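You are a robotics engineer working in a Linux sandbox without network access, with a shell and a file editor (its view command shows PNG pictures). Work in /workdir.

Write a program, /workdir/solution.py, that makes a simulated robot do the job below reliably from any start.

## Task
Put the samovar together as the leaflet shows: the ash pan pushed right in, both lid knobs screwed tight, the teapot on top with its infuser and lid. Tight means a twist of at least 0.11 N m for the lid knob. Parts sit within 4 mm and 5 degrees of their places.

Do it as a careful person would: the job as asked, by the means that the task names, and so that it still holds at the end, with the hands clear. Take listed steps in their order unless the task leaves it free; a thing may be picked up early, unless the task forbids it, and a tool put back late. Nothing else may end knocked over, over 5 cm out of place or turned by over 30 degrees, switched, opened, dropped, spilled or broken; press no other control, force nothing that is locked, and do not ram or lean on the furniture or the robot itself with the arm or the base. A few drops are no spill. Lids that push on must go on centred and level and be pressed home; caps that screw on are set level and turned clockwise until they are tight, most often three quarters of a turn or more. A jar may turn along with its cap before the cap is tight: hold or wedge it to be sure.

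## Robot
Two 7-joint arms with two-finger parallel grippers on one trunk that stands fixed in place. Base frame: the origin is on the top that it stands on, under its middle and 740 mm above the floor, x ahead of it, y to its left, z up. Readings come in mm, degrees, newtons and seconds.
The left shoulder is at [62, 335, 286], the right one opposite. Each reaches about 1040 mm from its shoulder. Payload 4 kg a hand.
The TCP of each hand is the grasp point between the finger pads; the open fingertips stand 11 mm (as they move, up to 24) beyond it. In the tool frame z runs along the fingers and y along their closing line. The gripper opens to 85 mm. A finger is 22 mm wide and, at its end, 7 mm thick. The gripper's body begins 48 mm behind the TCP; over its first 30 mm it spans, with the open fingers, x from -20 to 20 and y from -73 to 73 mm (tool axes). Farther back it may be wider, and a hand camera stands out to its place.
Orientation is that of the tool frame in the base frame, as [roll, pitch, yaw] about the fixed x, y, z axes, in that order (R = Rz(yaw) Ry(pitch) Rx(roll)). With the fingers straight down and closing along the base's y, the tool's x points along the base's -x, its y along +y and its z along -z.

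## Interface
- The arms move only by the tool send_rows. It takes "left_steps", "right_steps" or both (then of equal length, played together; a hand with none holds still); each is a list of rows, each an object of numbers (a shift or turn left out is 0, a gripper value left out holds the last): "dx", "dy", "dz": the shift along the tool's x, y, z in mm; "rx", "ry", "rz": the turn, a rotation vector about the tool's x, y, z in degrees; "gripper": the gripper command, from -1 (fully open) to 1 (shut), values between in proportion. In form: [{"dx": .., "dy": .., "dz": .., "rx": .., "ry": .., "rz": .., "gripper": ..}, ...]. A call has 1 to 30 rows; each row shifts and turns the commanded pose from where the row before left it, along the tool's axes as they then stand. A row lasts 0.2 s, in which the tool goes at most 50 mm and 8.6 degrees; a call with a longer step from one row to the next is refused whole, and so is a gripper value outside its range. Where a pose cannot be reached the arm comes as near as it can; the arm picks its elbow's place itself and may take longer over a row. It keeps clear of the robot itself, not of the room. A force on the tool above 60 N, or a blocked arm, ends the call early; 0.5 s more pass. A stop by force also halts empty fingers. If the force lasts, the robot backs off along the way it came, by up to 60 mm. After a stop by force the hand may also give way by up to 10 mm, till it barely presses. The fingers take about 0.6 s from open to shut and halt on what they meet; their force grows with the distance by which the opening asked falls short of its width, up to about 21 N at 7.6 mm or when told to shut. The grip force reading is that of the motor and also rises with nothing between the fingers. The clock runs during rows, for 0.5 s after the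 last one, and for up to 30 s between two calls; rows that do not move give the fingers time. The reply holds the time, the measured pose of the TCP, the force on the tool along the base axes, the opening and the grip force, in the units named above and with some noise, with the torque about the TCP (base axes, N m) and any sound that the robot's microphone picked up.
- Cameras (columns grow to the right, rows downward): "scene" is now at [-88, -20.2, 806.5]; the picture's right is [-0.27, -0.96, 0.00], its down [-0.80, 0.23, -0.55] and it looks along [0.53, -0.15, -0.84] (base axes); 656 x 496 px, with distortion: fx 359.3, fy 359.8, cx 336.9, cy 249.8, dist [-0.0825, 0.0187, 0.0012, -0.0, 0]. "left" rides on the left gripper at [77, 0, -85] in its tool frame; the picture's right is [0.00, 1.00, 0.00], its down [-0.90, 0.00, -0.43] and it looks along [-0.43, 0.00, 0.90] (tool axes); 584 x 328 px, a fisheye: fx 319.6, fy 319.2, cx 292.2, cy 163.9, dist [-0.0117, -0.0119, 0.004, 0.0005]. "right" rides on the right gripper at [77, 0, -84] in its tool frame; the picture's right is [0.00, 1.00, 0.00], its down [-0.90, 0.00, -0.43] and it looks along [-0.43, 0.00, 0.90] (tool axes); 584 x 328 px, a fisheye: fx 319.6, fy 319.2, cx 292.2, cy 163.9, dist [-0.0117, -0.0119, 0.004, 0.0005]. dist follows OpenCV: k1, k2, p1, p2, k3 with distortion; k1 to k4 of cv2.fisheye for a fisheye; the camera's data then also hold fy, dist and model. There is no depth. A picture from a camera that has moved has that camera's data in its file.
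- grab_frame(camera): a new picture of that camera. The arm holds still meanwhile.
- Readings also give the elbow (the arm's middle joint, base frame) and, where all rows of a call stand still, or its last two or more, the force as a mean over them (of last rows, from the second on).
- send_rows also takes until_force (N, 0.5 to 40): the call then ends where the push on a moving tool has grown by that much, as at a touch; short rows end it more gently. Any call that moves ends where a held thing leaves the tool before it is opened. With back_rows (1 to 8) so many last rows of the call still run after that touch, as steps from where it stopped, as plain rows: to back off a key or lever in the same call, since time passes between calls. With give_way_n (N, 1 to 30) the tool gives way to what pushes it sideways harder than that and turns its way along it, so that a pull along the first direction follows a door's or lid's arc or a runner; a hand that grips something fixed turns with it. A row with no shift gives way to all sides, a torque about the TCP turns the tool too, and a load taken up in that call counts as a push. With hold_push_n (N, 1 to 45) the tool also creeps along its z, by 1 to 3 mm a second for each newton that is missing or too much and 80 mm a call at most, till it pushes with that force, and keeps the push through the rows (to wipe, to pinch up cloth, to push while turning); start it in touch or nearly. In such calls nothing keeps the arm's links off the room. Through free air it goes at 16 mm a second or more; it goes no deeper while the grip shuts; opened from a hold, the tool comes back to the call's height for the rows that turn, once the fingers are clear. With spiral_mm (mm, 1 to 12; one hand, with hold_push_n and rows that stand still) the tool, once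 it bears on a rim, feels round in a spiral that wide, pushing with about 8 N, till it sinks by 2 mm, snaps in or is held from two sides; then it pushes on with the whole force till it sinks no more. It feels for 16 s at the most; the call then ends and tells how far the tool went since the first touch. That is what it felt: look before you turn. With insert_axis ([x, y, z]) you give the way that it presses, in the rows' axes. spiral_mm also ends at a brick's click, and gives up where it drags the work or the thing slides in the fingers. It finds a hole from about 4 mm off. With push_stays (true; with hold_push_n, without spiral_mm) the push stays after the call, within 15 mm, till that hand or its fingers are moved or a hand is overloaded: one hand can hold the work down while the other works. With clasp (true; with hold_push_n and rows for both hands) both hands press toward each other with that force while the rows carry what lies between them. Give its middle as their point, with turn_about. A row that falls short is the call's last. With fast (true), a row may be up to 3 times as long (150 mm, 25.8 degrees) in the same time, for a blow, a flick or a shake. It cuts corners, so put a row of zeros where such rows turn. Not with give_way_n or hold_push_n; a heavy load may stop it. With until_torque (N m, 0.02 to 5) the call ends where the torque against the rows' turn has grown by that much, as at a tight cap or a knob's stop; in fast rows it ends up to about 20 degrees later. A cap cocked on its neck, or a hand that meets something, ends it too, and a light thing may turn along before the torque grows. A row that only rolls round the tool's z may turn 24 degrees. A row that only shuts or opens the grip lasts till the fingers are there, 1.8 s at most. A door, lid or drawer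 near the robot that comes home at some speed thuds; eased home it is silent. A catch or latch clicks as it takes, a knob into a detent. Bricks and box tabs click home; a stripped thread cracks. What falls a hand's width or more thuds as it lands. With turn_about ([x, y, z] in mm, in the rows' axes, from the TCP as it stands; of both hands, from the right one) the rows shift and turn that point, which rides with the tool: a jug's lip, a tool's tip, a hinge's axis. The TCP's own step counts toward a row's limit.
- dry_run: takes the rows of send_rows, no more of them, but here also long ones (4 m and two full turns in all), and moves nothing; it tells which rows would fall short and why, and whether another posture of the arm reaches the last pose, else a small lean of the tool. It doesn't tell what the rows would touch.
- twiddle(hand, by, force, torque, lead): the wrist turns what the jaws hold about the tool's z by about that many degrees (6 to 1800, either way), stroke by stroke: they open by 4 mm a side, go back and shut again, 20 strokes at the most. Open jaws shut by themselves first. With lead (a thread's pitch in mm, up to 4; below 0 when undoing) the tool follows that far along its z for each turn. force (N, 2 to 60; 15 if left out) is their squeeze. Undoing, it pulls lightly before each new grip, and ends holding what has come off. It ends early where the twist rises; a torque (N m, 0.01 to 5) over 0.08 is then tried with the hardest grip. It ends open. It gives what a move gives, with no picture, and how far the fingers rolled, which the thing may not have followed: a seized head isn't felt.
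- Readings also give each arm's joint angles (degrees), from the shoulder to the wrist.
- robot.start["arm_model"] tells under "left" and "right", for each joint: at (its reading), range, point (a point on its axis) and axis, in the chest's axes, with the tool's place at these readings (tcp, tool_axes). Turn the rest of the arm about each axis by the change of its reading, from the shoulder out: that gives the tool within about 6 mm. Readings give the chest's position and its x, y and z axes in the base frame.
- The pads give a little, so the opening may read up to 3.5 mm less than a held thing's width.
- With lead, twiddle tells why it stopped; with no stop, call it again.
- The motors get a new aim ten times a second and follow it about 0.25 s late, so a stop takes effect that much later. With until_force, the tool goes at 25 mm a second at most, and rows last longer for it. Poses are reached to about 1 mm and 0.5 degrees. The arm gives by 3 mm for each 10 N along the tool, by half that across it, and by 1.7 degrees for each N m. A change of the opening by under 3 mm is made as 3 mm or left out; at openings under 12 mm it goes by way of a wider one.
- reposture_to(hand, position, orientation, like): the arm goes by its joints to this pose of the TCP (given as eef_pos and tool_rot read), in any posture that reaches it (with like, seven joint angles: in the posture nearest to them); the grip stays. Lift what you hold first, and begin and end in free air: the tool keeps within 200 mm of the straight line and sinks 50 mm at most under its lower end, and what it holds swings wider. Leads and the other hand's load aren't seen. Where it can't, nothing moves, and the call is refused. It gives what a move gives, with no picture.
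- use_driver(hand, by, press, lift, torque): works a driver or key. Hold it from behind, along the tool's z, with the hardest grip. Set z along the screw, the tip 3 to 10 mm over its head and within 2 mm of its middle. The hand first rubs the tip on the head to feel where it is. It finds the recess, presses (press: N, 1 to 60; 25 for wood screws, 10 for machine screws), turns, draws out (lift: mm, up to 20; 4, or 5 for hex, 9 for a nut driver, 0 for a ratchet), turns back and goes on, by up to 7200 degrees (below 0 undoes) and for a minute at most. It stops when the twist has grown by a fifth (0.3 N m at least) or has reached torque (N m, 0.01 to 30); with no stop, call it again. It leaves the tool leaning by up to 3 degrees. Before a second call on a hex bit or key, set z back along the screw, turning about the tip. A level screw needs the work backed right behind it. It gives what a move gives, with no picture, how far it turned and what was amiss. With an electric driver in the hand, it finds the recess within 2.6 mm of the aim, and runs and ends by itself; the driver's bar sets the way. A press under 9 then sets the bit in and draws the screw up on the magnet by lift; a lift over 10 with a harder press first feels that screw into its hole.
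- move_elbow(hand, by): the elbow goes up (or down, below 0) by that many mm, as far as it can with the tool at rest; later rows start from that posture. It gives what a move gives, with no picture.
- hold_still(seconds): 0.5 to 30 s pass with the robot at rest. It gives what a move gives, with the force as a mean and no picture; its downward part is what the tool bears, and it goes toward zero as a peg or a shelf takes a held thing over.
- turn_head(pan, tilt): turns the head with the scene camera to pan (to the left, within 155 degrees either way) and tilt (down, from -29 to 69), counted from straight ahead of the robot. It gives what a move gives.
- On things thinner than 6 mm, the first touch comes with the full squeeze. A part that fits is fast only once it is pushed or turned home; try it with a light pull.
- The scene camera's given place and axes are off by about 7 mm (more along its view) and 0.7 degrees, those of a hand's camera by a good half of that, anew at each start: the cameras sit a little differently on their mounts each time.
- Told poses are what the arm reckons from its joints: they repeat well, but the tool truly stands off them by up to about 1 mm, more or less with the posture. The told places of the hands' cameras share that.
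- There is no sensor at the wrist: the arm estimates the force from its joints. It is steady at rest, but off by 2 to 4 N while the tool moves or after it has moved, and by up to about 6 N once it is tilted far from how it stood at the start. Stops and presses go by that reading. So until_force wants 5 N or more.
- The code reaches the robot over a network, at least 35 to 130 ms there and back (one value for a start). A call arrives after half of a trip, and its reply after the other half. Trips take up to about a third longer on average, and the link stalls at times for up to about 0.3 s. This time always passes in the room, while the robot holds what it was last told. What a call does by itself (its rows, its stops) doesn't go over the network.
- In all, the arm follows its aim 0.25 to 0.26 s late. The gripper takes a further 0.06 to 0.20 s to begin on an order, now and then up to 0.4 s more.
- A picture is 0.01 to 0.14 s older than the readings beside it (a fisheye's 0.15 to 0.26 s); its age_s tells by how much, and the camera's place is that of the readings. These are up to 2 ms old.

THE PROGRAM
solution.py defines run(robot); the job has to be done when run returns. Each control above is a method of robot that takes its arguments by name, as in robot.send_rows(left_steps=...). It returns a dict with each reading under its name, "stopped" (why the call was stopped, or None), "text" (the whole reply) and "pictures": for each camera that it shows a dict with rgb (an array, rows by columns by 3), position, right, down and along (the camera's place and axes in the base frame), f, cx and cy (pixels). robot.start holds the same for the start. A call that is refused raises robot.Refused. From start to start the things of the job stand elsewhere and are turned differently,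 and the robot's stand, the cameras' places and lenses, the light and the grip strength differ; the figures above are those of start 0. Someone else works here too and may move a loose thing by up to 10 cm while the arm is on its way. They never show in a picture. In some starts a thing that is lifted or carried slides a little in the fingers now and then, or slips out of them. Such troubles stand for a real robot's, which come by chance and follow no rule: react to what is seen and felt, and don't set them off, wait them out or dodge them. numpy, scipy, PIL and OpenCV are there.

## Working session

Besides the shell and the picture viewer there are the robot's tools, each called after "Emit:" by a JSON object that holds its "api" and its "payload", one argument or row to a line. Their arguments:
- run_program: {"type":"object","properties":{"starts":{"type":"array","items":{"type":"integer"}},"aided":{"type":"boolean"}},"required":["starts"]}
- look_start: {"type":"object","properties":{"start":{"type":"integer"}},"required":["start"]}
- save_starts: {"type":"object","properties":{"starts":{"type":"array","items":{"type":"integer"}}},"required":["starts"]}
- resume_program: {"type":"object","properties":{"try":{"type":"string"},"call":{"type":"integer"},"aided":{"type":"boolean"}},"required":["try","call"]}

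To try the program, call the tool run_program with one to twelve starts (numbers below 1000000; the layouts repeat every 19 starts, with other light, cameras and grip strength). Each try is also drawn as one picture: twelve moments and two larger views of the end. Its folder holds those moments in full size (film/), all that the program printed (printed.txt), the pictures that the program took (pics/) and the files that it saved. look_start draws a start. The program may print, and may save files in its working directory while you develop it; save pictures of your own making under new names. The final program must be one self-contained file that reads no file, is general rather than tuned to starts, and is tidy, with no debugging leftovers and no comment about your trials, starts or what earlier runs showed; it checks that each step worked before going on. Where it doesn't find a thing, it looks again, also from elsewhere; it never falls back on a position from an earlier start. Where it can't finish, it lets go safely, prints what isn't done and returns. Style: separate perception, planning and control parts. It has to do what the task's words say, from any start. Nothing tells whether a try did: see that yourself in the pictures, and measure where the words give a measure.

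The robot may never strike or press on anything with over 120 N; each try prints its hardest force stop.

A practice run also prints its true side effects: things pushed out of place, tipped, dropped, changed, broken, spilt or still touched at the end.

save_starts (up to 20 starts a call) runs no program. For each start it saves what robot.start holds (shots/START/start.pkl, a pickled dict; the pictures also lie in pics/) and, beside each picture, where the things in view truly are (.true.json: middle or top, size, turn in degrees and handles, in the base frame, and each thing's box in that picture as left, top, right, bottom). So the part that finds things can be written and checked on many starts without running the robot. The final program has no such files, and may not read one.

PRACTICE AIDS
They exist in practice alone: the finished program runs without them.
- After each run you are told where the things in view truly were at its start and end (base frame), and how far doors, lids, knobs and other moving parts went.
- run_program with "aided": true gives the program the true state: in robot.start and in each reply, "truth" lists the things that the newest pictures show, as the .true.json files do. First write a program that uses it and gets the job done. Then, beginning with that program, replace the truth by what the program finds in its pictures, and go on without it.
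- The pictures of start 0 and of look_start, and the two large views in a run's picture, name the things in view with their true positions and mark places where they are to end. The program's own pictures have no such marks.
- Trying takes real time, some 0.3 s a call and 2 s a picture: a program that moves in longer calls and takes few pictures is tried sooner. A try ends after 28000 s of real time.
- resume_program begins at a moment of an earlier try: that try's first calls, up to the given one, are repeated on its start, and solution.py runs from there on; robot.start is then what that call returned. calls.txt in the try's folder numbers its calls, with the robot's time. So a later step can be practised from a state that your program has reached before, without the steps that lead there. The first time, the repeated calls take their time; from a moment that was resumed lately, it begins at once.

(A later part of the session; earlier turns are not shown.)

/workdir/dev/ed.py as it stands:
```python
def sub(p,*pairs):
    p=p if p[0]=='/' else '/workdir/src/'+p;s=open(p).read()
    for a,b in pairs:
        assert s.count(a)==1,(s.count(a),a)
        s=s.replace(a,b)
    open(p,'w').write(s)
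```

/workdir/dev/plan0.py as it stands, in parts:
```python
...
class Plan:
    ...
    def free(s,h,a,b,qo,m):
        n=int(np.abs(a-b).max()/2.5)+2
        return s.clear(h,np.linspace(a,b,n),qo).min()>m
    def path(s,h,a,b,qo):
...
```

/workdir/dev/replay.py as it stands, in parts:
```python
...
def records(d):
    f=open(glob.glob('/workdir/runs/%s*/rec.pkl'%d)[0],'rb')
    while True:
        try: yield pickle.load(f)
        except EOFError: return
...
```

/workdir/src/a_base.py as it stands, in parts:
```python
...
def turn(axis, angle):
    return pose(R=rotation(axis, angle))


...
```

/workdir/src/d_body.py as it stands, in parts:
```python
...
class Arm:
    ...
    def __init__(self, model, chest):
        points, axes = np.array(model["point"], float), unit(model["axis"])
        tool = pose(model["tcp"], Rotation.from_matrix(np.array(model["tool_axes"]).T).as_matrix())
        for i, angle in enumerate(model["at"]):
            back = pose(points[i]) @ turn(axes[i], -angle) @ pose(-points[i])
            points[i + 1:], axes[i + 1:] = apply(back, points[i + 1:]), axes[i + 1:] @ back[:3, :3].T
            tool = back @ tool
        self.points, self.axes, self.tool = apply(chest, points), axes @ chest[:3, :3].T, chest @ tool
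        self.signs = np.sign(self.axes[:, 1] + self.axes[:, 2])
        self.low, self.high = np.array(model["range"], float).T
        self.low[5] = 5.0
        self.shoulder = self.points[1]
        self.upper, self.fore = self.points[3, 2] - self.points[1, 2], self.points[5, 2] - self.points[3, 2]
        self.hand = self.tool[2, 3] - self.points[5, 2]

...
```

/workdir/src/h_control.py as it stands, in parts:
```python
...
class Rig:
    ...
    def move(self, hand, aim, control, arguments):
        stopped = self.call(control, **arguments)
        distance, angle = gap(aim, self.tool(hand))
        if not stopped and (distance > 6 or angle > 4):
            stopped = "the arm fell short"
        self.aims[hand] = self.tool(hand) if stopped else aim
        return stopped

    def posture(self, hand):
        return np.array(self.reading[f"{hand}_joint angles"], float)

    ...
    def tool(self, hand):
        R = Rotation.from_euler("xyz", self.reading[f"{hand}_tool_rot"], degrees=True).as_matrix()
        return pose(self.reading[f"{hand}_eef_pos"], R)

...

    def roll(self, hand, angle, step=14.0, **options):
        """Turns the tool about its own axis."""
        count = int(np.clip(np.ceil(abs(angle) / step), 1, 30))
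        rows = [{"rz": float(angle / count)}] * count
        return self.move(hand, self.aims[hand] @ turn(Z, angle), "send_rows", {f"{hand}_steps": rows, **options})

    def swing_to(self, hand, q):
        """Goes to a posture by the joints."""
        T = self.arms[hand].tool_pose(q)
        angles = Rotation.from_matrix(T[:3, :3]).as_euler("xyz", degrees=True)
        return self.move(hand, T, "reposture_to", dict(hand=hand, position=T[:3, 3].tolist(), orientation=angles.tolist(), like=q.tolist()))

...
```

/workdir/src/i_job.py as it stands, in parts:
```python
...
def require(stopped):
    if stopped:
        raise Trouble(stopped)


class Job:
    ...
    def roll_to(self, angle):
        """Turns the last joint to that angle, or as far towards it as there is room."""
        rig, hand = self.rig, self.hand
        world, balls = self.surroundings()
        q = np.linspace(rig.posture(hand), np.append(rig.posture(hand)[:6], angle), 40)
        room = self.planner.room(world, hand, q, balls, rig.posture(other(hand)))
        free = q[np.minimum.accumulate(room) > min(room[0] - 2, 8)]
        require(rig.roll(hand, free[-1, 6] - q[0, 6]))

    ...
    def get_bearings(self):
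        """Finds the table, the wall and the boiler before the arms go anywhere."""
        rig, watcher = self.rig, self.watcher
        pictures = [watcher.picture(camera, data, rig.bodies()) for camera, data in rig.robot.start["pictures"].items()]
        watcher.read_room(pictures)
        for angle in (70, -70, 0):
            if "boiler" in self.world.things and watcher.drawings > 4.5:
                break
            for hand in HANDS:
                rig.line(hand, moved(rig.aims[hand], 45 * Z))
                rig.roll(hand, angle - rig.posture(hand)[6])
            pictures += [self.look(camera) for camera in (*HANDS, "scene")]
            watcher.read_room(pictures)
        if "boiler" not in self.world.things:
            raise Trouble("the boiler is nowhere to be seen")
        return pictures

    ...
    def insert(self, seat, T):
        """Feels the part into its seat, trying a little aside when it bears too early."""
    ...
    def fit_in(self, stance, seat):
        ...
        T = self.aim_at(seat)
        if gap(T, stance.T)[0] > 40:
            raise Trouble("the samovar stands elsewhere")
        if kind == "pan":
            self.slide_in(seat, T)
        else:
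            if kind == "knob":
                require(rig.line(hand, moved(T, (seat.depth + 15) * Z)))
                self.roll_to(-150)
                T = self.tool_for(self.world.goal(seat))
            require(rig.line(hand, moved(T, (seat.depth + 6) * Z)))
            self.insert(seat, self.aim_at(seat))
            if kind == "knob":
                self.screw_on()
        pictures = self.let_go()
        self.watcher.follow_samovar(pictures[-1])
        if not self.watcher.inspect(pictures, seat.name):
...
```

```bash
cd /workdir && cat src/g_plan.py dev/harness.py dev/replay.py dev/build.py
```

```text
from d_body import *  # DEV

# ======================================================================================
# Planning
# ======================================================================================

HOVER = 75.0  # how far back from a grip the hand looks at the part
STANDOFF = 25.0  # how far ahead of its seat a part is held for the last look
LIFT = 70.0
JOINT_WEIGHTS = np.array([1.0, 1.0, 0.8, 1.0, 0.7, 0.7, 0.5])


@dataclass
class Stance:
    """A tool pose at which something is done, with the posture from which the way to it starts."""
    T: np.ndarray
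    q: np.ndarray
    end: np.ndarray
    cost: float


@dataclass
class Transfer:
    name: str
    hand: str
    grip: Grip
    pick: Stance
    place: Stance
    seated: bool
    cost: float


def other(hand):
    return HANDS[1 - HANDS.index(hand)]


def way_in(seat, boiler):
    """The offsets from its final pose through which a part comes; without a seat it is put down from above."""
    if seat is None:
        return np.array([LIFT * Z, 0 * Z])
    back = -boiler[:3, :3] @ seat.way
    if back[2] > 0.5:
        return np.array([back * (seat.depth + STANDOFF), 0 * Z])
    return np.array([back * (seat.depth + 10) + 60 * Z, back * (seat.depth + 10), 0 * Z])


def grips_for(kind, seat):
    """The grips that may serve, the best first. A knob is screwed on from straight above."""
    return sorted((grip for grip in GRIPS[kind] if not (seat and kind == "knob" and grip.lean)), key=lambda g: g.cost)


def steps_along(offsets, step=12.0):
    return np.vstack([np.linspace(a, b, int(np.linalg.norm(b - a) / step) + 2) for a, b in zip(offsets, offsets[1:])])


def load_balls(kind, held):
    """Balls that stand for a part whose pose in the tool's frame is held."""
    return np.c_[apply(held, SHAPES[kind].skin), np.zeros(len(SHAPES[kind].skin))]


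def swept_room(world, tools, balls, offsets=np.zeros((1, 3)), back=(0.0,)):
    """For each tool pose, the least gap while it goes through the offsets and back along its own axis."""
    centres = np.einsum("nij,kj->nki", tools[:, :3, :3], balls[:, :3]) + tools[:, None, :3, 3]
    shifts = offsets[None] - np.array(back)[None, :, None] * tools[:, None, :3, 2]
    return world.room(centres[:, None] + shifts[:, :, None], balls[:, 3], 12.0).min(1)


class Planner:
    """Chooses grips, postures and ways, always for one arm with the other one parked."""

    def __init__(self, arms):
        self.arms, self.parks = arms, {}
        self.random = np.random.default_rng(0)

    def room(self, world, hand, q, balls=np.empty((0, 4)), beside=None):
        """For each posture, the least gap from the links and the tool's balls to the room and the robot."""
        arm = self.arms[hand]
        links, T = arm.link_balls(q)
        tool = np.einsum("nij,kj->nki", T[:, :3, :3], balls[:, :3]) + T[:, None, :3, 3]
        centres, radii = np.concatenate([links, tool], 1), np.r_[arm.LINKS[:, 3], balls[:, 3]]
        d = world.room(centres[:, 4:], radii[4:])
        coarse = np.flatnonzero((radii > 20) | (np.arange(len(radii)) % 6 == 0))
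        centres, radii = centres[:, coarse], radii[coarse]
        fixed = self.arms[other(hand)].balls(self.parks[other(hand)] if beside is None else beside, 85.0)
        fixed = fixed[fixed[:, 3] > 10]
        apart = cdist(centres.reshape(-1, 3), fixed[:, :3]).reshape(len(links), len(radii), -1)
        d = np.minimum(d, (apart - radii[:, None] - fixed[:, 3]).min((1, 2)) - 10)
        own = np.linalg.norm(centres[:, 15:, None] - centres[:, None, :8], axis=-1)
        return np.minimum(d, (own - radii[15:, None] - radii[:8]).min((1, 2)))

    def strain(self, hand, q, near):
        """What a posture costs for being near the joints' ends, twisted, or far from the one before."""
        return (np.maximum(0, 22 - self.arms[hand].slack(q)) + 0.06 * (np.abs(q[:, 2]) + np.abs(q[:, 4]))
                + 0.08 * np.linalg.norm((q - near) * JOINT_WEIGHTS, axis=1))

    def stance(self, world, hand, tools, tracks, costs, near, balls):
        """The best of these tool poses. From the posture found, the arm can follow that pose's track of offsets."""
        arm, rough = self.arms[hand], []
        for T, track, cost in zip(tools, tracks, costs):
            q = arm.postures(moved(T, track[0]))
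            if len(q) and all(arm.reaches(moved(T, offset)) for offset in track[1:]):
                rough.append((cost + self.strain(hand, q, near).min(), cost, T, track, q))
        best = None
        for bound, cost, T, track, q in sorted(rough, key=lambda item: item[0]):
            if best and best.cost < bound + 3:
                break
            path, good = [], np.ones(len(q), bool)
            for offset in track:
                q, done = arm.refine(q, moved(T, offset), 7)
                good &= done & (arm.slack(q) > 5)
                path.append(q)
            if good.any():
                path = np.array(path)[:, good]
                room = self.room(world, hand, path.reshape(-1, 7), balls).reshape(len(track), -1).min(0)
                total = np.mean([self.strain(hand, q, near) for q in path], 0) + 0.5 * (40 - room) + 1e3 * (room < 6)
                i = total.argmin()
                if total[i] < 1e3 and (best is None or cost + total[i] < best.cost):
                    best = Stance(T, path[0, i], path[-1, i], cost + total[i])
        return best

    def grip_stance(self, world, hand, name, poses, grip, near, way=None):
        """How to take a part at one of these poses or, given its way in, how to bring it there and let go."""
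        tools = poses @ grip.T
        keep = (tools[:, 2, 2] < 0.05) & self.arms[hand].reaches(tools)
        without, there = world.changed(**{name: None}), world.changed(**{name: poses[0]})
        carried = steps_along(np.array([LIFT * Z, 0 * Z]) if way is None else way)
        room = np.full(len(tools), np.inf)
        for scene, opening, how in ((without, grip.width, {}), (there, grip.spread, {}),
                                    (there, grip.spread, dict(back=np.linspace(8, HOVER, 6))),
                                    (without, grip.width, dict(offsets=carried))):
            if not keep.any():
                return None
            room[keep] = np.minimum(room[keep], swept_room(scene, tools[keep], hand_balls(opening), **how))
            keep &= room > 1.0
        tools, backs = tools[keep], -HOVER * tools[keep, :3, 2]
        tracks = [[back, 0 * Z, LIFT * Z] if way is None else [*way, back] for back in backs]
        costs = 3 * np.maximum(0, 4 - room[keep]) + 0.6 * np.maximum(0, np.degrees(np.arccos(-0.999 * tools[:, 2, 2])) - 45)
        return self.stance(without, hand, tools, tracks, costs, near, np.empty((0, 4)))

    def transfer(self, world, name, goal, seat, postures, picks):
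        """The best way to carry a part to a goal in one grip. picks keeps what is known of taking it."""
        kind, best = kind_of(name), None
        way = way_in(seat, world.things["boiler"])
        for grip in grips_for(kind, seat):
            if best and best.cost < grip.cost + 12:
                break
            for hand in HANDS:
                if (hand, grip) not in picks:
                    picks[hand, grip] = self.grip_stance(world, hand, name, alike(kind, world.things[name]), grip, postures[hand])
                pick = picks[hand, grip]
                place = pick and self.grip_stance(world, hand, name, alike(kind, goal), grip, pick.end, way)
                if place:
                    parked = np.abs(postures[other(hand)] - self.parks[other(hand)]).max() < 10
                    cost = grip.cost + pick.cost + place.cost + (0 if parked else 6)
                    if best is None or cost < best.cost:
                        best = Transfer(name, hand, grip, pick, place, seat is not None, cost)
        return best

    def free_spots(self, world, name, keep_off=()):
        """Clear places on the table to put a part down at, the handiest first."""
        grid = np.mgrid[100:800:25, -600:600:25, 0:1].reshape(3, -1).T.astype(float)
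        radius = SHAPES[kind_of(name)].radius
        room = world.changed(**{name: None}).room(grid[:, None, None] + [[[0, 0, 200.0]]], 0.0, 200.0)[:, 0]
        for each, T in world.things.items():
            if each != name:
                room = np.minimum(room, cdist(grid[:, :2], apply(T, SHAPES[kind_of(each)].skin)[:, :2]).min(1))
        if len(keep_off):
            room = np.minimum(room, cdist(grid[:, :2], keep_off[:, :2]).min(1))
        room = np.minimum(room, world.inside_table(grid)) - radius
        reach = cdist(grid[:, :2], [arm.shoulder[:2] for arm in self.arms.values()])
        cost = (np.maximum(0, 110 - room) + 0.3 * np.abs(reach - 480).min(1) + 0.3 * np.maximum(0, reach - 620).max(1)
                + 0.08 * np.linalg.norm(grid - world.middle(name), axis=1) + 1e3 * ((room < 25) | (reach.min(1) < 220)))
        spots = []
        while cost.min() < 1e3 and len(spots) < 5:
            spots.append(grid[cost.argmin()])
            cost[np.linalg.norm(grid - spots[-1], axis=1) < 120] = np.inf
        return spots

    def seat_is_free(self, world, name, goal, seat):
        """Whether the part can come to its seat at all, in whatever grip."""
        kind, way = kind_of(name), way_in(seat, world.things["boiler"])
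        loose = world.changed(**dict.fromkeys([name, "boiler", *world.fitted]))
        return swept_room(loose, goal[None], load_balls(kind, np.eye(4)), steps_along(way))[0] > 5 and any(
            self.grip_stance(world, hand, name, alike(kind, goal), grip, self.parks[hand], way)
            for grip in grips_for(kind, seat) for hand in HANDS)

    def put_downs(self, world, name, rest, postures, picks, keep_off=()):
        """Yields ways to put a part down on a free place so that it rests as asked."""
        kind = kind_of(name)
        yaws = [0] if REPEATS[kind] == ROUND and rest[1] % 180 == 0 else range(0, 360, 30)
        for spot in self.free_spots(world, name, keep_off):
            goals = [resting(kind, rest, *spot[:2], yaw) for yaw in yaws]
            found = [self.transfer(world, name, goal, None, postures, picks) for goal in goals]
            yield from sorted(filter(None, found), key=lambda t: t.cost)

    def next_transfer(self, world, name, goal, seat, postures):
        """Straight to the seat if that can be done well, else to a place on the table that brings it closer."""
        if not self.seat_is_free(world, name, goal, seat):
            return None
        kind, picks = kind_of(name), {}
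        direct = self.transfer(world, name, goal, seat, postures, picks)
        if direct and direct.cost < 95:
            return direct
        for first in itertools.islice(self.put_downs(world, name, RESTS[kind][0], postures, picks), 30):
            there = world.changed(**{name: first.place.T @ inverse(first.grip.T)})
            second = self.transfer(there, name, goal, seat, self.parks, {})
            if second and (direct is None or second.cost < direct.cost - 25):
                return first
        tilt = angle_between(world.things[name][:3, 2], Z)
        rests = [rest for rest in RESTS[kind][1:] if angle_between(resting(kind, rest)[:3, 2], Z) < tilt + 20]
        return direct or next((t for rest in rests for t in self.put_downs(world, name, rest, postures, picks)), None)

    def make_way(self, world, name, goal, seat, postures):
        """How to put a loose part aside that hinders this one; None if there is no such part."""
        track = np.vstack([goal[:3, 3] + steps_along(way_in(seat, world.things["boiler"]) * 2), world.middle(name)])
        apart = {each: cdist([world.middle(each)], track).min() for each in world.things
                 if kind_of(each) in GRIPS and each not in (name, *world.fitted)}
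        near = sorted((each for each in apart if apart[each] < 170), key=apart.get)
        for group in [[each] for each in near] + [near] * (len(near) > 1):
            if self.next_transfer(world.changed(**dict.fromkeys(group)), name, goal, seat, postures):
                for each, rest in ((each, rest) for each in group for rest in RESTS[kind_of(each)]):
                    for plan in self.put_downs(world, each, rest, postures, {}, track):
                        return plan
        return None

    def set_down(self, world, name, hand, grip, near):
        """How to put the part in the hand down on a free place, upright if that can be done."""
        kind, spots = kind_of(name), self.free_spots(world, name)
        for rest, spot in itertools.product(RESTS[kind], spots):
            goals = [alike(kind, resting(kind, rest, *spot[:2], yaw)) for yaw in range(0, 360, 45)]
            found = [self.grip_stance(world, hand, name, poses, grip, near, way_in(None, None)) for poses in goals]
            if any(found):
                return min(filter(None, found), key=lambda stance: stance.cost)
        return None

    def view(self, world, hand, point, distance, near, closer=0.0):
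        """A stance from which the hand's camera sees a point, and from which the hand can come that much closer."""
        aims = [(0, 0)] + list(itertools.product(range(0, 360, 45), (20, 40)))
        tools, costs = [], []
        for yaw, lean in aims:
            T = pose(point, rotation(Z, yaw)) @ turn(Y, 180 + lean) @ shift(z=-distance)
            if world.room(np.linspace(T[:3, 3], point, 20)[None, :-4], 0.0)[0] > 5:
                tools += [T @ turn(Z, roll) for roll in range(0, 360, 45)]
                costs += [lean] * 8
        tracks = [[0 * Z, closer * T[:3, 2]] for T in tools]
        return self.stance(world, hand, tools, tracks, costs, near, hand_balls(85.0))

    def route(self, world, hand, start, goal, balls, beside=None):
        """Postures to go through from start to goal, or None."""
        arm, ends = self.arms[hand], np.array([start, goal])
        at_ends = self.room(world, hand, ends, balls, beside)

        def clear(q, margin):
            allowed = (at_ends - 2 + 0.7 * cdist(q, ends, "chebyshev")).min(1)
            return self.room(world, hand, q, balls, beside) >= np.minimum(allowed, margin)

        raised = [arm.refine(q, moved(arm.tool_pose(q), height * Z), 12) for q in ends for height in (60, 130, 220)]
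        anchors = np.vstack([ends, *(q[done] for q, done in raised), self.parks.get(hand, start)])
        for margin, count, spread in ((28, 60, 15), (22, 200, 30), (12, 300, 50)):
            a, b = anchors[self.random.integers(len(anchors), size=(2, count))]
            more = np.vstack([anchors[2:], a + (b - a) * self.random.random((count, 1)) + self.random.normal(0, spread, (count, 7))])
            more = more[(arm.slack(more) > 8) & (arm.forward(more)[2][:, 2, 2] < 0)]
            nodes = np.vstack([ends, more[clear(more, margin)] if len(more) else more])
            lengths, checked = cdist(nodes * JOINT_WEIGHTS, nodes * JOINT_WEIGHTS) + 12, set()
            for _ in range(150):
                before = dijkstra(lengths, indices=1, return_predecessors=True)[1]
                path = [0]
                while path[-1] >= 0 and path[-1] != 1:
                    path.append(before[path[-1]])
                if path[-1] < 0:
                    break
                for i, j in set(zip(path, path[1:])) - checked:
                    if not clear(np.linspace(nodes[i], nodes[j], int(lengths[i, j] / 2)), margin).all():
                        lengths[i, j] = lengths[j, i] = 0
                        break
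                    checked.add((i, j))
                else:
                    return nodes[path[1:]]
        return None

    def choose_parks(self, world, postures):
        """For each arm, a posture with the hand high, close to the shoulder and away from the samovar."""
        self.parks = dict(postures)
        for hand, arm in self.arms.items():
            q = np.array([(q1, 14, 0, 66, 0, 100, np.clip(postures[hand][6], -90, 90)) for q1 in range(-120, 121, 10)], float)
            tool = arm.forward(q)[2][:, :3, 3]
            away = np.minimum(np.linalg.norm((tool - world.middle("boiler"))[:, :2], axis=1), 480)
            room = world.room(arm.link_balls(q)[0][:, 4:], 120.0)
            self.parks[hand] = q[np.argmax(away + np.minimum(np.abs(tool[:, 1]), 450) + 0.2 * tool[:, 0] + 10 * room)]
# tracing + recording of all robot replies (for offline replay)
import pickle,time,json,warnings,numpy as np,traceback,sys,zlib
np.set_printoptions(suppress=True,linewidth=220,precision=2)
NAMES={'samovar boiler':'boiler','ash pan':'pan','tap handle':'handle','charcoal insert':'insert','boiler lid':'lid','teapot ring':'ring','enamel teapot':'teapot','tea infuser':'infuser','teapot lid':'potlid','lid knob':'knob','small parts block':'block','samovar leaflet':'leaflet'}
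class Rec:
    def __init__(s,robot,record):
        s.r=robot;s.start=robot.start;s.Refused=robot.Refused;s.f=open('rec.pkl','wb') if record else None;s.n=0;s.truth=robot.start.get('truth');s.put(('start',{},robot.start))
    def put(s,x):
        if s.f: pickle.dump(x,s.f);s.f.flush()
    def __getattr__(s,k):
        def f(**a):
            s.n+=1
            try: r=getattr(s.r,k)(**a)
            except s.Refused as e: s.put((k,a,str(e)));raise
            s.put((k,a,r))
            if k=='grab_frame': s.truth=r.get('truth')
            return r
        return f
def wrap(G,opts,record=True):
    g=type('G',(),{})();g.__dict__=G;run0=G['run'];S={}
    def P(*a): print('[%d t%.0f c%.0f]'%(S['rec'].n,S['job'].rig.reading['time_s'],time.process_time()-S['c0']),*a,flush=True)
    def after(cls,name,fn):
        f=getattr(cls,name)
        def w(self,*a,**k):
            r=f(self,*a,**k)
            try: fn(self,r,*a,**k)
            except Exception: traceback.print_exc(file=sys.stdout)
            return r
        setattr(cls,name,w)
    def before(cls,name,fn):
        f=getattr(cls,name)
        def w(self,*a,**k):
            fn(self,*a,**k);return f(self,*a,**k)
        setattr(cls,name,w)
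    def vec(T): return np.r_[T[:3,3],g.rotvec(T[:3,:3])]
    def tr(name,T=None):
        t=S['rec'].truth;w=S['job'].world
        if not t or (T is None and name not in w.things): return ''
        T=w.things[name] if T is None else T;k=g.kind_of(name);c=g.apply(T,g.SHAPES[k].centre)
        L=[x for x in t if NAMES.get(x['name'])==k]
        if not L: return ''
        x=min(L,key=lambda x:np.linalg.norm(c-x['centre']))
        return '<%s est-true %s yaw %s tilt %.1f/%s>'%(name,(c-x['centre']).round(1),'%.1f'%g.wrap(g.heading(T[:3,0])-x['yaw'],360/g.REPEATS[k]) if g.REPEATS[k]<24 else '-',g.angle_between(T[:3,2],g.Z),x['tilt'])
    G['P'],G['tr'],G['S']=P,tr,S
    before(g.Job,'__init__',lambda j,r:S.update(job=j))
    def mv(rig,r,hand,aim,control,args):
        T=rig.tool(hand);rd=rig.reading;guard='until_force' in args or 'until_torque' in args
        q=np.array(args['like']) if 'like' in args else None
        if r or guard or rd.get('heard') or (q is not None and np.abs(rig.posture(hand)-q).max()>8):
            P('   ',control[:4],hand,'at',T[:3,3].round(1),'err',(T[:3,3]-aim[:3,3]).round(1),'F',rig.force(hand),'op',rig.opening(hand),rd.get('heard') or '',(r or '')[:70],'' if q is None else (q.round(),rig.posture(hand).round()))
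    after(g.Rig,'move',mv)
    after(g.Rig,'twiddle',lambda rig,r,hand,**k:P('    twiddle',rig.tool(hand)[:3,3],rig.posture(hand).round(),{k:v for k,v in rig.reading.items() if not k.startswith(('left','right','chest','text','pictures','truth','head '))}))
    W=g.Watcher
    after(W,'read_room',lambda w,r,p:P('room',w.world.table[1]*2,'drawings %.1f'%w.drawings,w.world.things['leaflet'][:2,3].round(),tr('leaflet'),tr('boiler')))
    after(W,'calibrate_hand',lambda w,r,p:P('mount',p[0].camera,vec(w.mounts[p[0].camera]),[round(g.judge(x,w.world.things,'boiler').quality,2) for x in p],tr('boiler')))
    after(W,'calibrate_head',lambda w,r,p:P('mount scene',vec(w.mounts['scene'])))
    def rv0(w,p,*a): S['old']=dict(w.world.things)
    def rv(w,r,p,*a):
        ch=['%s %s'%(n,'new' if n not in S['old'] else '%.0f'%np.linalg.norm(g.apply(S['old'][n],g.SHAPES[g.kind_of(n)].centre)-w.world.middle(n))) for n,T in w.world.things.items() if n not in S['old'] or np.linalg.norm(g.apply(S['old'][n],g.SHAPES[g.kind_of(n)].centre)-w.world.middle(n))>6]
        if ch or w.missing(): P('  review',p.camera,'changed',ch,'missing',w.missing())
    before(W,'review',rv0);after(W,'review',rv)
    def qs(w,ps,n): return ' '.join('%.2f/%.2f/%.2f'%(v.share,v.edges,v.colours) for v in (g.judge(p,w.world.things,n) for p in ps))
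    after(W,'measure',lambda w,r,ps,n:P('  measure',n,w.world.middle(n).round(1),qs(w,ps,n),tr(n)))
    def ins(w,r,ps,n):
        seat=[s for s in g.SEATS if s.name==n][0];goal=w.world.goal(seat);T=g.nearest_alike(g.kind_of(n),w.world.things[n],goal)
        P('  inspect',n,r,'off',vec(g.inverse(goal)@T),qs(w,ps,n),tr(n))
    after(W,'inspect',ins)
    def fs0(w,*a): S['b']=w.world.things['boiler']
    before(W,'follow_samovar',fs0)
    after(W,'follow_samovar',lambda w,r,p,f=None:P('  samovar moved',vec(g.inverse(S['b'])@w.world.things['boiler'])[[0,1,5]],qs(w,[p],'lid' if 'lid' in w.world.fitted else 'boiler'),tr('boiler')))
    def inf(w,r,p,n,tool,held):
        if r is None: P('  in fingers',n,'unseen',tr(n));return
        l=S['job'].load;s=g.shift(z=15);v=g.judge(p,{**w.world.things,n:tool@r},n)
        P('  in fingers',n,vec(g.inverse(s)@r@g.inverse(l.taken)@s),'px %.2f'%w.apart(p,n,tool@(l.taken if l.seemed is None else l.seemed),tool@r),'%.2f/%.2f/%.2f'%(v.share,v.edges,v.colours),'op',S['job'].rig.opening(S['job'].hand),tr(n,tool@l.taken))
    after(W,'in_fingers',inf)
    before(g.Job,'take',lambda j,t:P('TAKE',t.name,t.hand,'seat' if t.seated else 'table %s'%t.place.T[:2,3].round(),'lean',t.grip.lean,'w',t.grip.width,'cost %.0f'%t.cost,t.pick.q.round(),t.place.q.round()))
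    before(g.Job,'look_at',lambda j,p,*a:P('LOOK AT',p))
    after(g.Job,'insert',lambda j,r,seat,T:P('  inserted',seat.name,'short %.1f'%(j.rig.tool(j.hand)[2,3]-T[2,3])))
    def run(robot):
        warnings.simplefilter('ignore');S['c0']=time.process_time();S['rec']=Rec(robot,record);t0=time.time()
        for o in opts: exec(open(o).read() if o.endswith('.py') else o,G)
        try: run0(S['rec'])
        except Exception: traceback.print_exc(file=sys.stdout)
        P('END real %.0f s'%(time.time()-t0))
    return run
# replay.py run_dir [opts]: feeds the recorded replies to the current source (open loop)
import sys,pickle,subprocess,glob
sys.path[:0]=['/workdir/dev','/workdir/src']
def records(d):
    f=open(glob.glob('/workdir/runs/%s*/rec.pkl'%d)[0],'rb')
    while True:
        try: yield pickle.load(f)
        except EOFError: return
class Fake:
    class Refused(Exception): pass
    def __init__(s,d): s.it=records(d);s.start=next(s.it)[2]
    def __getattr__(s,k):
        def f(**a):
            x=next(s.it,None)
            if x is None or x[0]!=k: raise SystemExit('diverged: %s vs %s'%(k,x and x[0]))
            if isinstance(x[2],str): raise s.Refused(x[2])
            return x[2]
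        return f
def load(src=None):
    G={'__name__':'sol'};import types;m=types.ModuleType('sol');sys.modules['sol']=m;G=m.__dict__
    for f in [src] if src else sorted(glob.glob('/workdir/src/[a-z]_*.py')):
        t=''.join('\n' if l.rstrip().endswith('# DEV') else l for l in open(f)).split('\nimport sys\n')[0]
        exec(compile(t,f,'exec'),G)
    return G
if __name__=='__main__':
    import harness
    harness.wrap(load(),sys.argv[2:],False)(Fake(sys.argv[1]))
# build.py [dev]  -> solution.py ; with 'dev' appends the tracing harness
import sys,glob
parts=[]
for f in sorted(glob.glob('/workdir/src/[a-z]_*.py')):
    parts.append(''.join(l for l in open(f) if not l.rstrip().endswith('# DEV')).strip('\n'))
s='\n\n\n'.join(parts)+'\n'
if len(sys.argv)>1:
    s+="\n\nimport sys\nsys.path.insert(0,'/workdir/dev')\nimport harness\nrun=harness.wrap(globals(),%r)\n"%(sys.argv[2:],)
open('/workdir/solution.py','w').write(s);print(len(s.splitlines()),'lines')
```

Emit:
{"api": "run_program", "payload": {
  "starts": [4],
  "aided": true
}}

```text
start 4: the program ran to its end; ended at 39 s after 17 calls; force stops 0; side effects: none; picture: runs/009_start4/film.png
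truly, at the start (base frame, mm): samovar boiler middle [325.0, 202.0, 90.0], turned 46.0 degrees; ash pan middle [580.0, 89.0, 14.0], turned -125.0 degrees; tap handle middle [220.0, -15.0, 24.0], turned -149.0 degrees; charcoal insert middle [514.0, -49.0, 51.0], turned -23.0 degrees; boiler lid middle [138.0, -122.0, 16.0], turned 56.0 degrees; teapot ring middle [714.0, 192.0, 16.0], turned 125.0 degrees; enamel teapot middle [638.0, 438.0, 36.0], turned 88.0 degrees; tea infuser middle [504.0, 315.0, 26.0], turned 94.0 degrees; teapot lid middle [812.0, 306.0, 16.0], turned 21.0 degrees; lid knob middle [352.0, 1.0, 27.0], turned -95.0 degrees; lid knob middle [443.0, -16.0, 11.0], turned 41.0 degrees; small parts block middle [349.0, -13.0, 15.0], turned 45.0 degrees; samovar leaflet middle [398.0, 598.0, 133.0], turned 51.0 degrees
truly, at the end (base frame, mm): samovar boiler middle [325.0, 202.0, 90.0], turned 46.0 degrees; ash pan middle [580.0, 89.0, 14.0], turned -125.0 degrees; tap handle middle [220.0, -15.0, 24.0], turned -149.0 degrees; charcoal insert middle [514.0, -49.0, 51.0], turned -23.0 degrees; boiler lid middle [138.0, -122.0, 16.0], turned 56.0 degrees; teapot ring middle [714.0, 192.0, 16.0], turned 125.0 degrees; enamel teapot middle [638.0, 438.0, 36.0], turned 88.0 degrees; tea infuser middle [504.0, 315.0, 26.0], turned 94.0 degrees; teapot lid middle [812.0, 306.0, 16.0], turned 21.0 degrees; lid knob middle [352.0, 1.0, 27.0], turned -95.0 degrees; lid knob middle [443.0, -16.0, 11.0], turned 41.0 degrees; samovar leaflet middle [398.0, 598.0, 133.0], turned 51.0 degrees; small parts block middle [349.0, -13.0, 15.0], turned 45.0 degrees
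[0 t0 c4] room [1304.  864.] drawings 8.7 [401. 609.] <leaflet est-true [ 2.3 10.8  3.9] yaw -0.0 tilt 0.0/0> <boiler est-true [ 4.3  9.6 -0. ] yaw 0.1 tilt 0.0/0>
[11 t23 c8] mount left [-2.34  3.78 -0.61  0.42 -0.04  0.17] [np.float64(0.67), np.float64(0.63), np.float64(0.61), np.float64(0.62)] <boiler est-true [-0.6  0.1  0. ] yaw -0.1 tilt 0.0/0>
[17 t39 c10]     send right at [353.5 174.3 339.4] err [-0.3  0.  -0.3] F [ 1.1  1.4 -0.6] op 85.1  the arm fell short 
the arm fell short
Not done: pan, handle, insert, lid, knob 1, knob 2, ring, teapot, infuser, potlid
[17 t39 c10] END real 41 s
```

```bash
cd /workdir && cat > /tmp/show.py <<'E'
import sys;sys.path.insert(0,'/workdir/dev')
from replay import *
import numpy as np
a,b=int(sys.argv[2]),int(sys.argv[3])
for i,(k,args,r) in enumerate(records(sys.argv[1])):
    if a<=i<=b:
        s=str(args)
        print(i,k,s[:260],'... n=%s'%[len(v) for v in args.values() if isinstance(v,list)])
        if isinstance(r,str): print('  REFUSED',r);continue
        if k!='grab_frame': print('   ',r['text'][:int(sys.argv[4]) if len(sys.argv)>4 else 900].replace('\n',' | '))
E
cp /tmp/show.py dev/show.py; python3 dev/show.py 009 12 17 1200
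```

```text
12 reposture_to {'hand': 'left', 'position': [410.847937754604, 445.0888933866351, 372.9861905928018], 'orientation': [-179.11481195899756, -2.347149590236593, -108.6805555548479], 'like': [-49.2, 10.7, -35.6, 84.65, 3.75, 87.15, 122.5]} ... n=[3, 3, 7]
    time_s: 26.8 | left_eef_pos: [410.7, 445.3, 373.2] | left_tool_rot: [-178.9, -2.4, -108.6] | left_contact_force: [-1.4, -0.8, 0.7] | left_wrist_torque: [0.18, -0.45, -0.01] | left_opening: 85.1 | left_grasp_force: 0.1 | left_joint angles: [-49.1, 10.6, -35.1, 84.7, 3.4, 87.0, 122.8] | left_elbow: [102.9, 390.0, 699.9] | right_eef_pos: [447.3, -469.3, 438.9] | right_tool_rot: [179.9, 0.0, 70.0] | right_contact_force: [-0.7, 0.2, 0.9] | right_wrist_torque: [0.03, 0.14, -0.13] | right_opening: 85.1 | right_grasp_force: 0.1 | right_joint angles: [-19.0, 13.9, 1.4, 66.1, -0.3, 99.8, 90.3] | right_elbow: [154.1, -367.9, 694.1] | chest position: [0.1, 0.2, 285.8] | chest axes: [[1.0, 0.0, 0.0], [0.0, 1.0, 0.0], [0.0, 0.0, 1.0]] | head pan, tilt: [11.6, 60.9]
13 reposture_to {'hand': 'left', 'position': [325.66206590111767, 644.437708789713, 439.1688162329573], 'orientation': [-179.9958669897602, 0.0016730932725898605, -40.00301298020746], 'like': [-50.0, 14.0, 0.0, 66.0, 0.0, 100.0, 90.0]} ... n=[3, 3, 7]
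    time_s: 29.2 | left_eef_pos: [325.3, 644.3, 439.5] | left_tool_rot: [-179.9, -0.1, -39.9] | left_contact_force: [-0.6, 0.2, 1.2] | left_wrist_torque: [0.16, -0.21, 0.04] | left_opening: 85.1 | left_grasp_force: 0.0 | left_joint angles: [-51.4, 14.0, -1.8, 66.0, 0.3, 99.9, 89.6] | left_elbow: [119.0, 412.8, 694.0] | right_eef_pos: [447.3, -469.3, 438.9] | right_tool_rot: [179.9, 0.0, 70.0] | right_contact_force: [-0.8, 0.1, 0.9] | right_wrist_torque: [0.04, 0.14, -0.13] | right_opening: 85.1 | right_grasp_force: 0.3 | right_joint angles: [-19.0, 13.9, 1.4, 66.1, -0.3, 99.8, 90.3] | right_elbow: [154.1, -367.9, 694.1] | chest position: [0.1, 0.2, 285.8] | chest axes: [[1.0, 0.0001, 0.0], [-0.0001, 1.0, 0.0], [0.0, 0.0, 1.0]] | head pan, tilt: [11.6, 60.9]
14 reposture_to {'hand': 'right', 'position': [353.7765449564694, 174.29673937820775, 339.7477376492139], 'orientation': [165.56724191431363, -13.995445717811242, 136.78082067710378], 'like': [42.69448792821307, 26.98674612908633, -18.331165125271937, 70.11997823726797, -2.45 ... n=[3, 3, 7]
    time_s: 32.8 | left_eef_pos: [325.3, 644.3, 439.5] | left_tool_rot: [-179.9, -0.1, -40.1] | left_contact_force: [-0.5, 0.3, 1.1] | left_wrist_torque: [0.15, -0.2, 0.04] | left_opening: 85.1 | left_grasp_force: 0.0 | left_joint angles: [-51.4, 14.0, -1.9, 66.0, 0.4, 99.9, 89.7] | left_elbow: [119.0, 412.8, 694.0] | right_eef_pos: [353.4, 174.8, 339.8] | right_tool_rot: [165.6, -14.1, 136.8] | right_contact_force: [1.4, 0.0, -1.4] | right_wrist_torque: [0.26, 0.19, 0.05] | right_opening: 85.1 | right_grasp_force: 0.3 | right_joint angles: [41.6, 27.3, -20.3, 69.9, -1.4, 67.1, 76.9] | right_elbow: [207.0, -206.9, 661.2] | chest position: [0.1, 0.2, 285.8] | chest axes: [[1.0, 0.0, 0.0], [0.0, 1.0, 0.0], [0.0, 0.0, 1.0]] | head pan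, tilt: [11.6, 60.9]
15 send_rows {'right_steps': [{'rz': 0.8295571016942347}]} ... n=[1]
    time_s: 33.6 | left_eef_pos: [325.4, 644.3, 439.5] | left_tool_rot: [-179.9, -0.1, -40.1] | left_contact_force: [-0.5, 0.3, 1.1] | left_wrist_torque: [0.14, -0.19, 0.03] | left_opening: 85.1 | left_grasp_force: 0.0 | left_joint angles: [-51.4, 14.0, -1.9, 66.0, 0.4, 99.9, 89.7] | left_elbow: [119.0, 412.8, 694.0] | right_eef_pos: [353.7, 174.6, 339.8] | right_tool_rot: [165.6, -14.1, 136.3] | right_contact_force: [1.3, 0.2, -1.5] | right_wrist_torque: [0.24, 0.15, 0.05] | right_opening: 85.1 | right_grasp_force: 0.1 | right_joint angles: [41.7, 27.2, -20.1, 70.1, -1.4, 66.9, 76.4] | right_elbow: [206.0, -208.0, 661.0] | right joints allow a turn about the tool's z of: [280.0, -130.0] | chest position: [0.1, 0.2, 285.8] | chest axes: [[1.0, 0.0, 0.0], [0.0, 1.0, 0.0], [0.0, 0.0, 1.0]] | head pan, tilt: [11.6, 60.9]
16 grab_frame {'camera': 'right'} ... n=[]
17 send_rows {'right_steps': [{'rz': -13.076923076923077}, {'rz': -13.076923076923077}, {'rz': -13.076923076923077}, {'rz': -13.076923076923077}, {'rz': -13.076923076923077}, {'rz': -13.076923076923077}, {'rz': -13.076923076923077}, {'rz': -13.076923076923077}, {'rz': -13. ... n=[13]
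    time_s: 39.2 | left_eef_pos: [325.3, 644.3, 439.5] | left_tool_rot: [-179.9, -0.1, -40.1] | left_contact_force: [-0.5, 0.3, 1.1] | left_wrist_torque: [0.15, -0.21, 0.03] | left_opening: 85.1 | left_grasp_force: 0.1 | left_joint angles: [-51.4, 14.0, -1.9, 66.0, 0.4, 99.9, 89.7] | left_elbow: [119.0, 412.8, 694.0] | right_eef_pos: [353.5, 174.3, 339.4] | right_tool_rot: [-177.1, 19.9, -81.2] | right_contact_force: [1.1, 1.4, -0.6] | right_wrist_torque: [-0.23, 0.1, 0.19] | right_opening: 85.1 | right_grasp_force: 0.1 | right_joint angles: [29.6, 73.9, -131.6, 69.6, 93.0, 114.4, 175.1] | right_elbow: [418.1, -145.0, 406.9] | right hand out of reach, approached as far as the arm can: row 12 (row 12: joint 7 at its end (1 is at the shoulder); short by 0.0 mm and 13.0 degrees) | right joints allow a turn about the tool's z of: [350.0, 0.0] | chest position: [0.1, 0.2, 285.8] | chest axes: [[1.0, 0.0, 0.0], [0.0, 1.0, 0.0], [0.0, 0.0, 1.0]] | head pan, tilt: [11.6, 60.9]
```

```bash
cd /workdir && python3 - <<'E'
import sys;sys.path.insert(0,'/workdir/dev')
from replay import *
import numpy as np
np.set_printoptions(suppress=True,linewidth=200,precision=2)
for i,(k,a,r) in enumerate(records('009')):
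    if i==0:
        for h in ('left','right'):
            m=r['arm_model'][h];print(h,m['at'],m['range']);print(np.array(m['axis']));print(np.array(m['tool_axes']))
    if k!='grab_frame': print(i,k,[ (kk,round(sum(x.get('rz',0) for x in v),1)) for kk,v in a.items() if 'steps' in kk],r['left_joint angles'],r['right_joint angles'],[v for kk,v in r.items() if 'allow' in kk])
E
```

```text
left [116.64, -40.66, 75.82, 98.36, 39.25, 92.75, 137.14] [[-175.0, 175.0], [-126.0, 126.0], [-175.0, 175.0], [2.0, 145.0], [-175.0, 175.0], [-117.0, 117.0], [-175.0, 175.0]]
[[ 0.    0.   -1.  ]
 [ 0.89 -0.45  0.  ]
 [ 0.29  0.58  0.76]
 [ 0.55  0.55 -0.63]
 [ 0.73 -0.68  0.05]
 [ 0.68  0.73  0.  ]
 [ 0.    0.   -1.  ]]
[[-1. -0.  0.]
 [-0.  1.  0.]
 [ 0.  0. -1.]]
right [44.67, 18.82, -0.25, 79.19, 0.04, 82.01, 135.04] [[-175.0, 175.0], [-126.0, 126.0], [-175.0, 175.0], [2.0, 145.0], [-175.0, 175.0], [-117.0, 117.0], [-175.0, 175.0]]
[[ 0.    0.    1.  ]
 [-0.7   0.71  0.  ]
 [-0.23 -0.23 -0.95]
 [-0.71  0.71  0.  ]
 [-0.7  -0.7   0.14]
 [-0.71  0.71  0.  ]
 [ 0.   -0.    1.  ]]
[[-1.  0.  0.]
 [ 0.  1.  0.]
 [-0.  0. -1.]]
0 start [] [116.6, -40.7, 75.8, 98.4, 39.3, 92.7, 137.1] [44.7, 18.8, -0.3, 79.2, 0.0, 82.0, 135.0] []
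1 reposture_to [] [116.7, -40.7, 75.8, 98.4, 39.3, 92.7, 137.1] [-19.0, 13.9, 1.4, 66.1, -0.3, 99.9, 90.3] []
2 reposture_to [] [124.5, -32.8, 69.2, 100.1, 30.5, 92.5, 122.7] [-19.0, 13.9, 1.4, 66.1, -0.3, 99.8, 90.3] []
3 send_rows [('left_steps', -0.1)] [124.4, -32.8, 69.2, 100.1, 30.5, 92.5, 122.7] [-19.0, 13.9, 1.4, 66.1, -0.3, 99.8, 90.3] [[80.0, -330.0]]
5 send_rows [('left_steps', -170.0)] [64.0, -1.5, 47.2, 99.7, 1.2, 81.4, -7.3] [-19.0, 13.9, 1.4, 66.1, -0.3, 99.8, 90.3] [[180.0, -160.0]]
7 send_rows [('left_steps', -0.0)] [59.8, 4.8, 47.5, 114.4, -3.9, 62.6, -0.8] [-19.0, 13.9, 1.4, 66.1, -0.3, 99.8, 90.3] [[180.0, -250.0]]
9 send_rows [('left_steps', 170.0)] [-41.5, 13.3, -68.0, 111.7, 14.0, 63.9, 147.6] [-19.0, 13.9, 1.4, 66.1, -0.3, 99.9, 90.3] [[90.0, -330.0]]
11 send_rows [('left_steps', 0.0)] [-48.4, 7.4, -71.2, 103.3, 7.5, 74.3, 155.0] [-19.0, 13.9, 1.4, 66.1, -0.3, 99.9, 90.3] [[90.0, -330.0]]
12 reposture_to [] [-49.1, 10.6, -35.1, 84.7, 3.4, 87.0, 122.8] [-19.0, 13.9, 1.4, 66.1, -0.3, 99.8, 90.3] []
13 reposture_to [] [-51.4, 14.0, -1.8, 66.0, 0.3, 99.9, 89.6] [-19.0, 13.9, 1.4, 66.1, -0.3, 99.8, 90.3] []
14 reposture_to [] [-51.4, 14.0, -1.9, 66.0, 0.4, 99.9, 89.7] [41.6, 27.3, -20.3, 69.9, -1.4, 67.1, 76.9] []
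15 send_rows [('right_steps', 0.8)] [-51.4, 14.0, -1.9, 66.0, 0.4, 99.9, 89.7] [41.7, 27.2, -20.1, 70.1, -1.4, 66.9, 76.4] [[280.0, -130.0]]
17 send_rows [('right_steps', -170.0)] [-51.4, 14.0, -1.9, 66.0, 0.4, 99.9, 89.7] [29.6, 73.9, -131.6, 69.6, 93.0, 114.4, 175.1] [[350.0, 0.0]]
```

```bash
cd /workdir && cat dev/ed.py && PYTHONPATH=dev python3 - <<'E'
from ed import sub
sub('src/h_control.py',('''    def roll(self, hand, angle, step=14.0, **options):
        """Turns the tool about its own axis."""
        count = int(np.clip(np.ceil(abs(angle) / step), 1, 30))
        rows = [{"rz": float(angle / count)}] * count
        return self.move(hand, self.aims[hand] @ turn(Z, angle), "send_rows", {f"{hand}_steps": rows, **options})

''','''    def roll_to(self, hand, angle):
        """Turns the last joint alone to that angle."""
        return self.swing_to(hand, np.append(self.posture(hand)[:6], angle))

'''))
sub('src/d_body.py',('''        self.low, self.high = np.array(model["range"], float).T
''','''        self.clockwise = np.sign(self.axes[6] @ self.tool[:3, 2])  # the sense of the last joint
        self.low, self.high = np.array(model["range"], float).T
'''))
sub('src/i_job.py',('''        require(rig.roll(hand, free[-1, 6] - q[0, 6]))''','''        if abs(free[-1, 6] - q[0, 6]) > 5:
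            require(rig.roll_to(hand, free[-1, 6]))'''),
('rig.roll(hand, angle - rig.posture(hand)[6])','rig.roll_to(hand, angle)'),
('self.roll_to(-150)','self.roll_to(-150 * rig.arms[hand].clockwise)'))
E
python3 dev/build.py dev
```

```text
def sub(p,*pairs):
    p=p if p[0]=='/' else '/workdir/src/'+p;s=open(p).read()
    for a,b in pairs:
        assert s.count(a)==1,(s.count(a),a)
        s=s.replace(a,b)
    open(p,'w').write(s)
2093 linesTraceback (most recent call last):
  File "<stdin>", line 2, in <module>
  File "/workdir/dev/ed.py", line 2, in sub
    p=p if p[0]=='/' else '/workdir/src/'+p;s=open(p).read()
                                              ~~~~^^^
FileNotFoundError: [Errno 2] No such file or directory: '/workdir/src/src/h_control.py'
```

Emit:
{"api": "run_program", "payload": {
  "starts": [4],
  "aided": true
}}

```text
start 4: the program ran to its end; ended at 41 s after 17 calls; force stops 0; side effects: none; picture: runs/010_start4/film.png
truly, at the start (base frame, mm): samovar boiler middle [325.0, 202.0, 90.0], turned 46.0 degrees; ash pan middle [580.0, 89.0, 14.0], turned -125.0 degrees; tap handle middle [220.0, -15.0, 24.0], turned -149.0 degrees; charcoal insert middle [514.0, -49.0, 51.0], turned -23.0 degrees; boiler lid middle [138.0, -122.0, 16.0], turned 56.0 degrees; teapot ring middle [714.0, 192.0, 16.0], turned 125.0 degrees; enamel teapot middle [638.0, 438.0, 36.0], turned 88.0 degrees; tea infuser middle [504.0, 315.0, 26.0], turned 94.0 degrees; teapot lid middle [812.0, 306.0, 16.0], turned 21.0 degrees; lid knob middle [352.0, 1.0, 27.0], turned -95.0 degrees; lid knob middle [443.0, -16.0, 11.0], turned 41.0 degrees; small parts block middle [349.0, -13.0, 15.0], turned 45.0 degrees; samovar leaflet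 middle [398.0, 598.0, 133.0], turned 51.0 degrees
truly, at the end (base frame, mm): samovar boiler middle [325.0, 202.0, 90.0], turned 46.0 degrees; ash pan middle [580.0, 89.0, 14.0], turned -125.0 degrees; tap handle middle [220.0, -15.0, 24.0], turned -149.0 degrees; charcoal insert middle [514.0, -49.0, 51.0], turned -23.0 degrees; boiler lid middle [138.0, -122.0, 16.0], turned 56.0 degrees; teapot ring middle [714.0, 192.0, 16.0], turned 125.0 degrees; enamel teapot middle [638.0, 438.0, 36.0], turned 88.0 degrees; tea infuser middle [504.0, 315.0, 26.0], turned 94.0 degrees; teapot lid middle [812.0, 306.0, 16.0], turned 21.0 degrees; lid knob middle [352.0, 1.0, 27.0], turned -95.0 degrees; lid knob middle [443.0, -16.0, 11.0], turned 41.0 degrees; samovar leaflet middle [398.0, 598.0, 133.0], turned 51.0 degrees; small parts block middle [349.0, -13.0, 15.0], turned 45.0 degrees
[0 t0 c5] room [1304.  864.] drawings 8.7 [401. 609.] <leaflet est-true [ 2.3 10.8  3.9] yaw -0.0 tilt 0.0/0> <boiler est-true [ 4.3  9.6 -0. ] yaw 0.1 tilt 0.0/0>
[11 t23 c10] mount left [-1.98  4.32  0.23  0.58 -0.08  0.02] [np.float64(0.66), np.float64(0.63), np.float64(0.62), np.float64(0.62)] <boiler est-true [-0.5  0.2  0. ] yaw 0.1 tilt 0.0/0>
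[17 t41 c12]     send right at [354.3 174.2 338.5] err [ 0.5 -0.2 -1.2] F [ 0.8  1.7 -2.2] op 85.1  the arm fell short 
the arm fell short
Not done: pan, handle, insert, lid, knob 1, knob 2, ring, teapot, infuser, potlid
[17 t41 c12] END real 45 s
```

```bash
cd /workdir && PYTHONPATH=dev python3 - <<'E' && python3 dev/build.py dev
from ed import sub
sub('h_control.py',('''    def roll(self, hand, angle, step=14.0, **options):
        """Turns the tool about its own axis."""
        count = int(np.clip(np.ceil(abs(angle) / step), 1, 30))
        rows = [{"rz": float(angle / count)}] * count
        return self.move(hand, self.aims[hand] @ turn(Z, angle), "send_rows", {f"{hand}_steps": rows, **options})

''','''    def roll_to(self, hand, angle):
        """Turns the last joint alone to that angle."""
        return self.swing_to(hand, np.append(self.posture(hand)[:6], angle))

'''))
sub('d_body.py',('''        self.low, self.high = np.array(model["range"], float).T
''','''        self.clockwise = np.sign(self.axes[6] @ self.tool[:3, 2])  # the sense of the last joint
        self.low, self.high = np.array(model["range"], float).T
'''))
sub('i_job.py',('''        require(rig.roll(hand, free[-1, 6] - q[0, 6]))''','''        if abs(free[-1, 6] - q[0, 6]) > 5:
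            require(rig.roll_to(hand, free[-1, 6]))'''),
('rig.roll(hand, angle - rig.posture(hand)[6])','rig.roll_to(hand, angle)'),
('self.roll_to(-150)','self.roll_to(-150 * rig.arms[hand].clockwise)'))
E
```

```text
2093 lines
```

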